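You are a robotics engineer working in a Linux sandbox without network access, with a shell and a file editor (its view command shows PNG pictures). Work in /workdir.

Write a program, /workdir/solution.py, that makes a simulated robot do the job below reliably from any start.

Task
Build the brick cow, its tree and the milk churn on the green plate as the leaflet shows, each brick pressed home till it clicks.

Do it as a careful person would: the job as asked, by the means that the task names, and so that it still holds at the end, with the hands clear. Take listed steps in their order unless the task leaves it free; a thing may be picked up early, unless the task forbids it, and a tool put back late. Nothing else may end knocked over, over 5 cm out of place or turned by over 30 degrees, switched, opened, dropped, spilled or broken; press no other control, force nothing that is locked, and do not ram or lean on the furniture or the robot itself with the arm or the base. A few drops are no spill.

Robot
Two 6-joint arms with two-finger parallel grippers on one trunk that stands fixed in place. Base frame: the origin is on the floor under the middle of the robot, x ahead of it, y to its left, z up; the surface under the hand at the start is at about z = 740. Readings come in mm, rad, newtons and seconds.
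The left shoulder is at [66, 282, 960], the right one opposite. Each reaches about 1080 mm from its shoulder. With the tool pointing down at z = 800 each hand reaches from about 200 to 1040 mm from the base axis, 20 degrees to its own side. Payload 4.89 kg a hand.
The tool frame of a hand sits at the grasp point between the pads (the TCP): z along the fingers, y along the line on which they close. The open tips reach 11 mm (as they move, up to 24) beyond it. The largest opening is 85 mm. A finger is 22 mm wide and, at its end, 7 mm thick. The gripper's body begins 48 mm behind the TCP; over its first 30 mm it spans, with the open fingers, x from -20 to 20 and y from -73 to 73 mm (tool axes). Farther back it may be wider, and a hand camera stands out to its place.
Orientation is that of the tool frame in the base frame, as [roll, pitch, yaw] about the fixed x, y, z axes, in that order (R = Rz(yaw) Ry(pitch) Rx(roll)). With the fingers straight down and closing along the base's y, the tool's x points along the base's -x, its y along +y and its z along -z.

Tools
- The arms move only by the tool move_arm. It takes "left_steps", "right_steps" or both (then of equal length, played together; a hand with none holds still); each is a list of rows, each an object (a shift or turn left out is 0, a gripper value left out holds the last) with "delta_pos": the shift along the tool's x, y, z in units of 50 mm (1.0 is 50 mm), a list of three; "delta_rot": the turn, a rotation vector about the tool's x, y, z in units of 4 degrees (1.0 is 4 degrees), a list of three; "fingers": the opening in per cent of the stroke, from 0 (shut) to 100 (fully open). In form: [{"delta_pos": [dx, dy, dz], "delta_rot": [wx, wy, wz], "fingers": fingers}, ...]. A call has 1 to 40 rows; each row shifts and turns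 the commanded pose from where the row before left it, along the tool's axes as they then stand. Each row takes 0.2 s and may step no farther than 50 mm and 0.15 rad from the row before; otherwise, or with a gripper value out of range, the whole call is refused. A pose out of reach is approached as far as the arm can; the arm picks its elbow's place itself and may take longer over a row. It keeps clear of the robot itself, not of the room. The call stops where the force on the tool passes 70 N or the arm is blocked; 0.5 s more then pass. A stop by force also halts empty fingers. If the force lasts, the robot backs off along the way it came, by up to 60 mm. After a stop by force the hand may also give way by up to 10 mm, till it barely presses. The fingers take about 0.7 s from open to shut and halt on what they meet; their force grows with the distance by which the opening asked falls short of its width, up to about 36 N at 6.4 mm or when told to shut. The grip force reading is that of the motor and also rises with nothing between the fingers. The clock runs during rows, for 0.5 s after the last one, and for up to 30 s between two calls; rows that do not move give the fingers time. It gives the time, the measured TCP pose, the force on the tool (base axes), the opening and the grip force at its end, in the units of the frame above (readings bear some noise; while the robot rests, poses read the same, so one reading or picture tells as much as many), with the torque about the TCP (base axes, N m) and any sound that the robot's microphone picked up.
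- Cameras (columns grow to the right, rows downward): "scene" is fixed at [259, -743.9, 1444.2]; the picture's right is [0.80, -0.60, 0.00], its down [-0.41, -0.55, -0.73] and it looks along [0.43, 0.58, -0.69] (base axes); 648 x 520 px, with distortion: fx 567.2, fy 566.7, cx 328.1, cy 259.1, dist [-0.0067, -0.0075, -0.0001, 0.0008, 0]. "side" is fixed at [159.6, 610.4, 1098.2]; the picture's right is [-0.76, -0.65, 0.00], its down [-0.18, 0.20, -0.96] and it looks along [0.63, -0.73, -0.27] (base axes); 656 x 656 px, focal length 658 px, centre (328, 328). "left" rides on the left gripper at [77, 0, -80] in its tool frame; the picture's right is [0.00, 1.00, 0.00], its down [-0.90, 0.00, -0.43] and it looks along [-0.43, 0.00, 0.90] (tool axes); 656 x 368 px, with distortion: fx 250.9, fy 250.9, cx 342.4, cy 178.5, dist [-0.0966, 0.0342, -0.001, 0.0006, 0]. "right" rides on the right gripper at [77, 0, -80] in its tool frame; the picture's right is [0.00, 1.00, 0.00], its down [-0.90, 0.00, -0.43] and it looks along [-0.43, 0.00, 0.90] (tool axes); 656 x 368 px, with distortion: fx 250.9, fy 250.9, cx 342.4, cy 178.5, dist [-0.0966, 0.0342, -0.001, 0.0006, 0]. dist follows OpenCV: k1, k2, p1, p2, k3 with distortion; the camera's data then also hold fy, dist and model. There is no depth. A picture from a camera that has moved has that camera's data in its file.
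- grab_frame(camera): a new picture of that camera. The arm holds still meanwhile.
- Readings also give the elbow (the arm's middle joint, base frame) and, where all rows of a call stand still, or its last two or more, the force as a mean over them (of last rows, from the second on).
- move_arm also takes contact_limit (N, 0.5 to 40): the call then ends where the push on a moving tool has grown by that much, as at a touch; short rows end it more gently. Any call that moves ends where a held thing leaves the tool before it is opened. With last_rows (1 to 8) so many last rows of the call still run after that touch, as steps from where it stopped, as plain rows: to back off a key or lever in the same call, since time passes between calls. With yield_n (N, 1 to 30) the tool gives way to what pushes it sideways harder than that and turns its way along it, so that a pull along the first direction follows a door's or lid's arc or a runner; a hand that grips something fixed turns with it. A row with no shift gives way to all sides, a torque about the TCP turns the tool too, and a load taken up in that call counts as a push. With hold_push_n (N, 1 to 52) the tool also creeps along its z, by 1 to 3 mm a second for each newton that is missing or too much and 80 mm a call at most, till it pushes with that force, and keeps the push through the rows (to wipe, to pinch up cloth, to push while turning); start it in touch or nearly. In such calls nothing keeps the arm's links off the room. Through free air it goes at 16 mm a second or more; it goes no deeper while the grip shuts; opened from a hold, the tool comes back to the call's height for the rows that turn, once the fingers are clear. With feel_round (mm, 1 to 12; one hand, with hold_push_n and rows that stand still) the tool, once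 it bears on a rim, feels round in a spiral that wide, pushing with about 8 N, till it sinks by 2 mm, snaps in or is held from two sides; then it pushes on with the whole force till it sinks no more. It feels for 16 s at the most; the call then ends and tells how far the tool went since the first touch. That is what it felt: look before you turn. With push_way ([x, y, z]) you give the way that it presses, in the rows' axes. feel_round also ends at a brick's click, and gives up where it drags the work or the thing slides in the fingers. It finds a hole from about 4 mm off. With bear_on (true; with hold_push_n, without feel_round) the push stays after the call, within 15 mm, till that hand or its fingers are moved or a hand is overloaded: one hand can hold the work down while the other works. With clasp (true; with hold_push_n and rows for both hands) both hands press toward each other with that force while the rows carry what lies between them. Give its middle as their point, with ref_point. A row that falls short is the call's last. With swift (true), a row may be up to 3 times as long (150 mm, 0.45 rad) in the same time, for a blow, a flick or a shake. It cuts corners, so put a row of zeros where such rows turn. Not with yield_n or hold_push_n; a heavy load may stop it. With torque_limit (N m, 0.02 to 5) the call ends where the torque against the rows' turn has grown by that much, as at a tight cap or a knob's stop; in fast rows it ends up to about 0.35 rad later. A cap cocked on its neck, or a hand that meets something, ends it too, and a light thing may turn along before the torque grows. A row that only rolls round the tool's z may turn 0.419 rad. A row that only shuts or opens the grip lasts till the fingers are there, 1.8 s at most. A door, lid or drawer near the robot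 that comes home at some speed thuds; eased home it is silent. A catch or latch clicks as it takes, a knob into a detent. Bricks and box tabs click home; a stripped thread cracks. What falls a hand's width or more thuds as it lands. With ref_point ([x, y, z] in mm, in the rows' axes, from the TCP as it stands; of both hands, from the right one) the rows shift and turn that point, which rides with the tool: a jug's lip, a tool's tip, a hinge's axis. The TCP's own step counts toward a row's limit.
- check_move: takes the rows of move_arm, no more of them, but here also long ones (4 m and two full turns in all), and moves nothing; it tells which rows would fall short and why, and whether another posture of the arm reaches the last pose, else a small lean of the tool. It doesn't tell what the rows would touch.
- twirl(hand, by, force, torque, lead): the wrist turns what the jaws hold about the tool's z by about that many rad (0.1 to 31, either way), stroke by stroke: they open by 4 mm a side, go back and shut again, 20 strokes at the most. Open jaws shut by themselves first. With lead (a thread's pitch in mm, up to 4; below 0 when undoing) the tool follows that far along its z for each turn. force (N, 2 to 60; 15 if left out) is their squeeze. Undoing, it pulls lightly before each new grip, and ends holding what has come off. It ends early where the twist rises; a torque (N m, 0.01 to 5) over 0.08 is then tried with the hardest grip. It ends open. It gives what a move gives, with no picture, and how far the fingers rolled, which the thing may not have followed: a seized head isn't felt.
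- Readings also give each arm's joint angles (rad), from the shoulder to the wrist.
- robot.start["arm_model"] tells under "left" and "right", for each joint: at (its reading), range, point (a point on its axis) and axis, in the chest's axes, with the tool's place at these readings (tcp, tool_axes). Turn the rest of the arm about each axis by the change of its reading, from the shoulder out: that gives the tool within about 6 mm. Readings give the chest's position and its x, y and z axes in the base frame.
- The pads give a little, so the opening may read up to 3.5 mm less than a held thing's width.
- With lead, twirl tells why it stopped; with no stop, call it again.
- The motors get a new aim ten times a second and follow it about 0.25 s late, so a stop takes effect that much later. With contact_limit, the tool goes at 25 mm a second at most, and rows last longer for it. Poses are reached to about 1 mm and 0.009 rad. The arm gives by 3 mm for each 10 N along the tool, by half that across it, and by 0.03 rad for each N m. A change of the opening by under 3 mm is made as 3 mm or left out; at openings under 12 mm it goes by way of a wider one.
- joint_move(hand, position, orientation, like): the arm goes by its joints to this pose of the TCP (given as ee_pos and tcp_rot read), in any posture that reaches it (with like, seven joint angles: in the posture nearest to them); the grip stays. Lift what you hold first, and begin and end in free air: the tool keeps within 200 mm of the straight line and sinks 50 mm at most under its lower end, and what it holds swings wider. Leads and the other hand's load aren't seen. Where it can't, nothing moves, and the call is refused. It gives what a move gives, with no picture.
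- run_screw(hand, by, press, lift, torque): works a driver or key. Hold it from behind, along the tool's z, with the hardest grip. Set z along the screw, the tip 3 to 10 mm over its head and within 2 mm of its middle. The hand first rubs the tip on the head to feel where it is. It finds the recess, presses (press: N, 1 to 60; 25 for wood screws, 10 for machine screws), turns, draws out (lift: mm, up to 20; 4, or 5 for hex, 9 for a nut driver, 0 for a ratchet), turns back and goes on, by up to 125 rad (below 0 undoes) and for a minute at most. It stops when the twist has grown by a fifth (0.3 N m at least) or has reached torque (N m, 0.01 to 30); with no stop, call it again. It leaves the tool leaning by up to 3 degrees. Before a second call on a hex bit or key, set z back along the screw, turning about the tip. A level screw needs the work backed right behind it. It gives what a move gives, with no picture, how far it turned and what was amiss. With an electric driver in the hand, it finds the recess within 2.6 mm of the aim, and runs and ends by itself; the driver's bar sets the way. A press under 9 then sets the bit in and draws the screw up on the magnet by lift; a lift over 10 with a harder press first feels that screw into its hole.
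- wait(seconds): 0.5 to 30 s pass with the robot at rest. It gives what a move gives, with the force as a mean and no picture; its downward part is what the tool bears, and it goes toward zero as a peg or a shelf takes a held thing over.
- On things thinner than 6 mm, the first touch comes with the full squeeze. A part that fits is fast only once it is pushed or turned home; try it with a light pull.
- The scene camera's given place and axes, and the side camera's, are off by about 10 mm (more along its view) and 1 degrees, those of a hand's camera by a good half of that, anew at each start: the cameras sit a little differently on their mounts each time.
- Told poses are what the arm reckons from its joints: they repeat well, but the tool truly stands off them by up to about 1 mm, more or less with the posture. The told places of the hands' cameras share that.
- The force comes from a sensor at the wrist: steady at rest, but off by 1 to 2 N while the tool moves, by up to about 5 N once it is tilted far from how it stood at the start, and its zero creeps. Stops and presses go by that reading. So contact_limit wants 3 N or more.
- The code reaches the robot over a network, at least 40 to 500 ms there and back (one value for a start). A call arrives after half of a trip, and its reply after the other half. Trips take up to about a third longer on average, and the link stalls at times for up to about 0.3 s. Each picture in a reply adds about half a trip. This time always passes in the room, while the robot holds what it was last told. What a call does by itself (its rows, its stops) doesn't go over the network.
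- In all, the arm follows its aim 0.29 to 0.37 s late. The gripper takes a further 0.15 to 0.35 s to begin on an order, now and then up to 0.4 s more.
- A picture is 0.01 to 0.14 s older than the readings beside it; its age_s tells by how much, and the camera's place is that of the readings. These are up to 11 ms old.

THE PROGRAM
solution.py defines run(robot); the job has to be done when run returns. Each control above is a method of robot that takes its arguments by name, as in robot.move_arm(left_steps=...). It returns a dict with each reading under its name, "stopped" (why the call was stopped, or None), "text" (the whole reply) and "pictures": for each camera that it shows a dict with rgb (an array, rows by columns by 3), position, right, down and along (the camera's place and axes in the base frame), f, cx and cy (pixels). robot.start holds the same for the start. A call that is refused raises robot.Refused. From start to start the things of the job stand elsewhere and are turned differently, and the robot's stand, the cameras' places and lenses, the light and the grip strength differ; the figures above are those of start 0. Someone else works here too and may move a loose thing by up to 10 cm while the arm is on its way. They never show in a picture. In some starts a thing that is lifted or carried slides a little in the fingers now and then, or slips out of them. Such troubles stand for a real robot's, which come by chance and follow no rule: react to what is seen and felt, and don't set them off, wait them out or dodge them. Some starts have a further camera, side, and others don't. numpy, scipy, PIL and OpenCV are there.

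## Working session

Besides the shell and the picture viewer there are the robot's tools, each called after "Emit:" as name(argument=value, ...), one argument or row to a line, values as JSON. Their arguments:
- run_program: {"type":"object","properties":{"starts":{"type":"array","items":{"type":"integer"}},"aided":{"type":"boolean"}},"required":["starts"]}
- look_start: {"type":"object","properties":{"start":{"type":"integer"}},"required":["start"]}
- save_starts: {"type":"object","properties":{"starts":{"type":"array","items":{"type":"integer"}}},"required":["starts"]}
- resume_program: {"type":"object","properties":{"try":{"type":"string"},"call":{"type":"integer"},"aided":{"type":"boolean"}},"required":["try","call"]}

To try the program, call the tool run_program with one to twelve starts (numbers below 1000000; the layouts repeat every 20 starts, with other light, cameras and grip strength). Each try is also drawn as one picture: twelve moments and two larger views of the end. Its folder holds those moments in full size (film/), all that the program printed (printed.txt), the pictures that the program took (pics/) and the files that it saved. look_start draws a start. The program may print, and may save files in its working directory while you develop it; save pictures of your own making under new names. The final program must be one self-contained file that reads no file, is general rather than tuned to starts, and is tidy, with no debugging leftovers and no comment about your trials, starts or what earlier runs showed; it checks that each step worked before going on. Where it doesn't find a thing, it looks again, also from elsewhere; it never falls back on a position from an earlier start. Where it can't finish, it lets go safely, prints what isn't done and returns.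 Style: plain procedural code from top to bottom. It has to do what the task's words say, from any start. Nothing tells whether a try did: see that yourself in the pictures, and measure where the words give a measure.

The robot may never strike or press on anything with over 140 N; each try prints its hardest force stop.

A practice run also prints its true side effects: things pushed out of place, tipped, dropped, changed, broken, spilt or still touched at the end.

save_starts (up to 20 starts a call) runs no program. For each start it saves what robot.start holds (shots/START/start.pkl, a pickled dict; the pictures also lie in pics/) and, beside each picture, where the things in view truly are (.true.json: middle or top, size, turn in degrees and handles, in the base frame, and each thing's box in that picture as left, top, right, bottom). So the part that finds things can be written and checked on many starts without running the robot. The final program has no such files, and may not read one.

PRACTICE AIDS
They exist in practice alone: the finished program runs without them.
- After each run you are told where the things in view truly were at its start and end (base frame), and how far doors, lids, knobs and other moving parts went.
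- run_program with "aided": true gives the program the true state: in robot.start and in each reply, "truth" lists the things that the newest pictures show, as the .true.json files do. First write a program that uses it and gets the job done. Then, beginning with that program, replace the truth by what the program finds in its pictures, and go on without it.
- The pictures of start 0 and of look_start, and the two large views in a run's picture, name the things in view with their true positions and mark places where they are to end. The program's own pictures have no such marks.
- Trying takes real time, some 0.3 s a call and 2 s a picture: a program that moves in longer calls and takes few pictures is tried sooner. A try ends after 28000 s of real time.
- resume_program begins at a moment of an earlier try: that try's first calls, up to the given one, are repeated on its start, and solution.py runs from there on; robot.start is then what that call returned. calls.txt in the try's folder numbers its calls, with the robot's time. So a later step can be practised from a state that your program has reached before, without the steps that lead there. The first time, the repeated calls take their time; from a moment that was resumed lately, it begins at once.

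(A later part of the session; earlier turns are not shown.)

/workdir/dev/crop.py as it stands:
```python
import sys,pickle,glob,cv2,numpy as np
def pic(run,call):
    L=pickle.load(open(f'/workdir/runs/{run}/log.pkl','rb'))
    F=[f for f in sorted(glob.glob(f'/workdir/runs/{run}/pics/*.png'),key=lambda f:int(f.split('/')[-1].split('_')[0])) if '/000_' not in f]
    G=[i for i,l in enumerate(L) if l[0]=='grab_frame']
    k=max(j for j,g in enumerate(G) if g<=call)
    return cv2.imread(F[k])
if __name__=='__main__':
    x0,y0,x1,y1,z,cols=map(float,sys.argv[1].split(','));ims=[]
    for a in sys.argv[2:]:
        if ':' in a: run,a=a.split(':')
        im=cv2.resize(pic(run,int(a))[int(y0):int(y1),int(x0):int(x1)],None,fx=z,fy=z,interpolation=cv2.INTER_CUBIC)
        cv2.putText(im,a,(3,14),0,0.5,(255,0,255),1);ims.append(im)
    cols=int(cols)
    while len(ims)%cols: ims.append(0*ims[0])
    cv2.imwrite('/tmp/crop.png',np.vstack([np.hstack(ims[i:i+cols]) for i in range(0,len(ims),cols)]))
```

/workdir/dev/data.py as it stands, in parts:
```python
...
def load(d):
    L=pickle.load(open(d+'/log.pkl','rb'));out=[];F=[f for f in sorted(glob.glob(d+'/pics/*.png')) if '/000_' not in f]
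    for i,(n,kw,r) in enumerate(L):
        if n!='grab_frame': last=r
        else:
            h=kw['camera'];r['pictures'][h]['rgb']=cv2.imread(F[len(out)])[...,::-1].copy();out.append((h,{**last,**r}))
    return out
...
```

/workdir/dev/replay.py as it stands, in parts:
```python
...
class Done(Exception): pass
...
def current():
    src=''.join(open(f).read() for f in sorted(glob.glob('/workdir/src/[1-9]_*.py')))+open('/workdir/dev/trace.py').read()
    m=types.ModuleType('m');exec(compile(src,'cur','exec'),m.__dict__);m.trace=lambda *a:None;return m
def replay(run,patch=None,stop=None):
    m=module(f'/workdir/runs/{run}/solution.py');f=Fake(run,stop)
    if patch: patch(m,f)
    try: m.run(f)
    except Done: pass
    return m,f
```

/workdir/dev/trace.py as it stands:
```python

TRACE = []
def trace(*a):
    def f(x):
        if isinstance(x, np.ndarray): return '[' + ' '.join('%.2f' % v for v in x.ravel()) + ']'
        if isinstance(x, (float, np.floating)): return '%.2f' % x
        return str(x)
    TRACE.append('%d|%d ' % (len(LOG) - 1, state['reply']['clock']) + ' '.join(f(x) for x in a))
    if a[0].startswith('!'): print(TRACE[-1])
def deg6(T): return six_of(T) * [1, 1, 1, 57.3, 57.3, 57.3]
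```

View /tmp/crop.png

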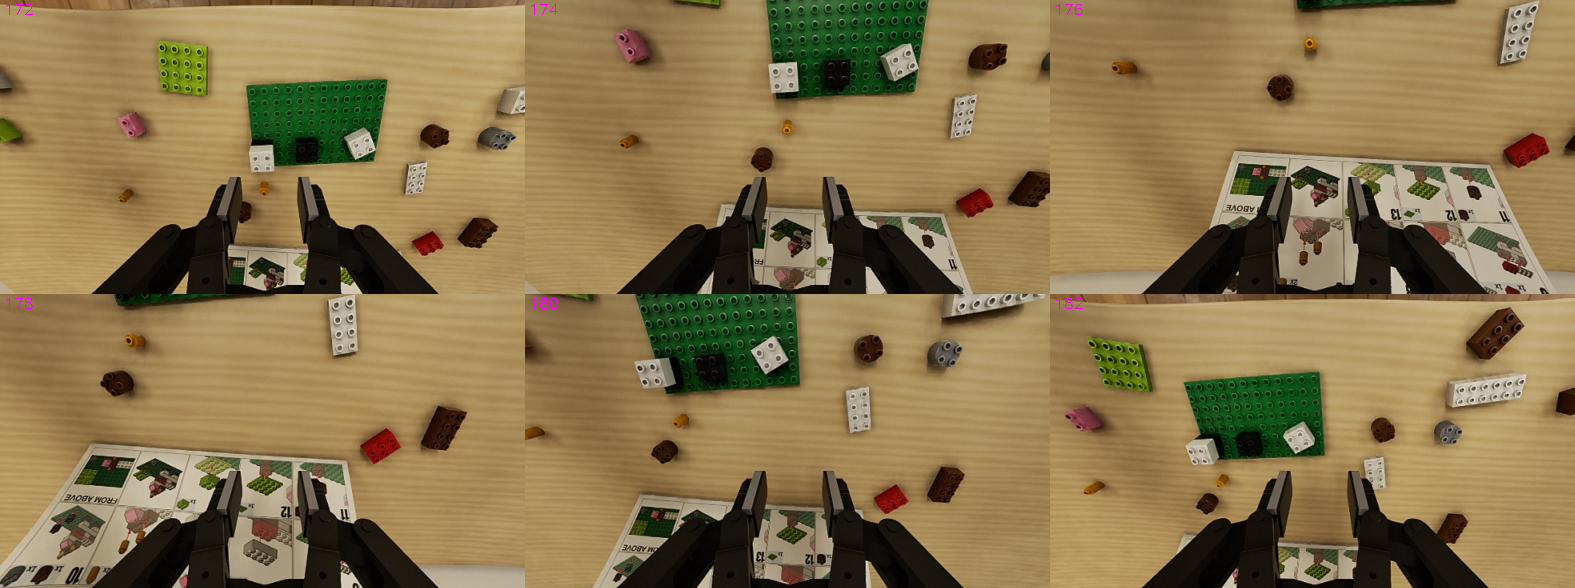

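```bash
cd /workdir && cat > /tmp/v.py <<'E'
import sys;sys.path.insert(0,'/workdir/dev')
from replay import *
import copy
got=[]
def patch(m,f):
    ts=m.take_stock
    def w(views):
        ts(views)
        got.append(views)
        if len(got)==2: raise Done()
    m.take_stock=w
m,f=replay(sys.argv[1],patch)
views=got[1]
pal=np.array([[90,140,170],[255,255,255],[0,0,0],[20,50,100],[0,0,255],[200,150,255],[0,220,255],[0,255,150],[0,120,0],[60,60,60]],np.uint8)
rows=[]
for k in map(int,sys.argv[2:]):
    v=views[k]
    im=np.uint8(np.clip((v['image']/16)**2-4,0,255))[...,::-1]
    c=pal[v['colour']]
    rows.append(np.hstack([im[:230],c[:230]]))
cv2.imwrite('/tmp/a.png',cv2.resize(np.vstack(rows),None,fx=1.3,fy=1.3))
E
python3 /tmp/v.py 017_start31 0 1 4 5
```

```text
(no output)
```

View /tmp/a.png

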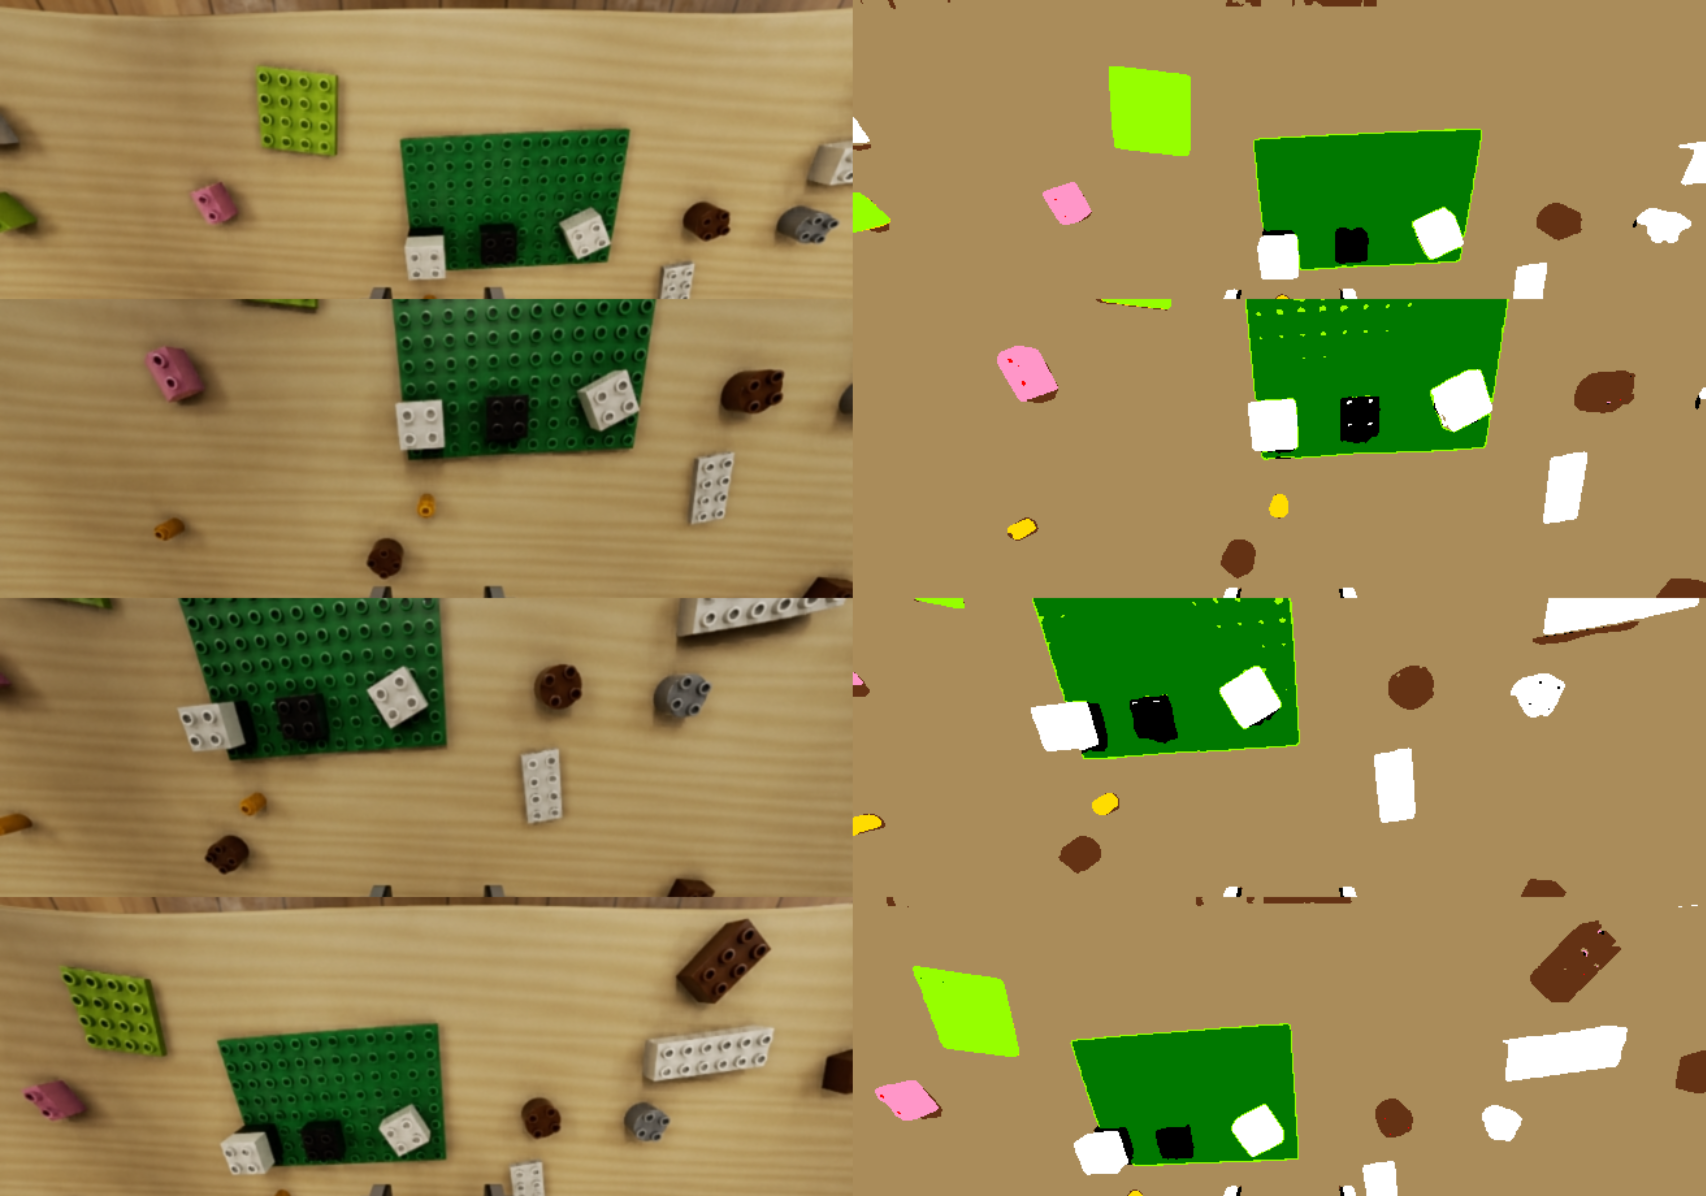

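```bash
cd /workdir && python3 - <<'E'
import pickle,glob,numpy as np,re
rows=[]
for d in sorted(glob.glob('runs/017_*')):
    L=pickle.load(open(d+'/log.pkl','rb'))
    for l in open(d+'/trace.txt'):
        if ' gripped ' in l:
            c=int(l.split('|')[0])
            hand=[k for k in L[c-1][1] if k.endswith('_steps')][0][:-6]
            f=lambda i:L[i][2][hand+'_wrist_force'][2]
            try: rows.append((f(c-3),f(c-2),f(c-1),f(c+1)))
            except Exception as e: pass
r=np.array(rows)
for a,b,n in((0,3,'above->lifted'),(1,3,'down->lifted'),(0,1,'above->down')):
    d=r[:,b]-r[:,a];print(n,np.percentile(d,[0,1,5,50,95,99,100]).round(2))
E
grep -h -A1 "PLAN 12 pink" runs/017_start1[2-7]/trace.txt | cut -c1-100; python3 dev/crop.py 220,20,460,230,2,3 $(for s in 12 13 14 15 16 17; do c=$(grep "sight pink" runs/017_start$s/trace.txt | head -1| cut -d'|' -f1); echo 017_start$s:$c; done)
```

```text
above->lifted [-2.5  -2.01 -1.4  -0.7  -0.1   0.47  0.7 ]
down->lifted [-2.8 -1.7 -1.6 -0.8  0.   0.1  0.4]
above->down [-1.4  -0.9  -0.6   0.    0.58  0.96  1.  ]
338|493 PLAN 12 pink slope right direct 1.22 at [523.00 -310.00] grasp [0.00 0.00 180.01] tilt 0.00
341|500 sight pink slope scan 0.79 fit 0.97 moved [0.34 -0.42 -0.01 -0.20]
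--
373|522 PLAN 12 pink slope right direct 1.09 at [606.00 -650.00] grasp [0.00 0.00 180.01] tilt 0.00
375|526 sight pink slope scan 0.72 fit 0.91 moved [-0.08 0.10 -0.01 -0.40]
--
367|535 PLAN 12 pink slope right direct 0.94 at [463.00 -487.00] grasp [0.00 0.00 180.01] tilt 0.00
370|542 sight pink slope scan 0.82 fit 1.00 moved [0.15 -0.73 0.13 -3.24]
--
393|635 PLAN 12 pink slope right direct 1.35 at [843.00 -276.00] grasp [0.00 0.00 180.01] tilt 0.00
396|644 sight pink slope scan 0.74 fit 0.89 moved [-0.49 -1.38 0.10 -0.74]
--
378|529 PLAN 12 pink slope right direct 1.17 at [783.00 -292.00] grasp [0.00 0.00 0.00] tilt 0.00
381|536 sight pink slope scan 0.72 fit 0.80 moved [0.01 -0.93 0.13 -2.57]
--
335|541 PLAN 12 pink slope right direct 0.59 at [599.00 -661.00] grasp [0.00 0.00 180.01] tilt 0.00
337|546 sight pink slope scan 0.86 fit 1.00 moved [0.14 0.06 0.11 2.41]
```

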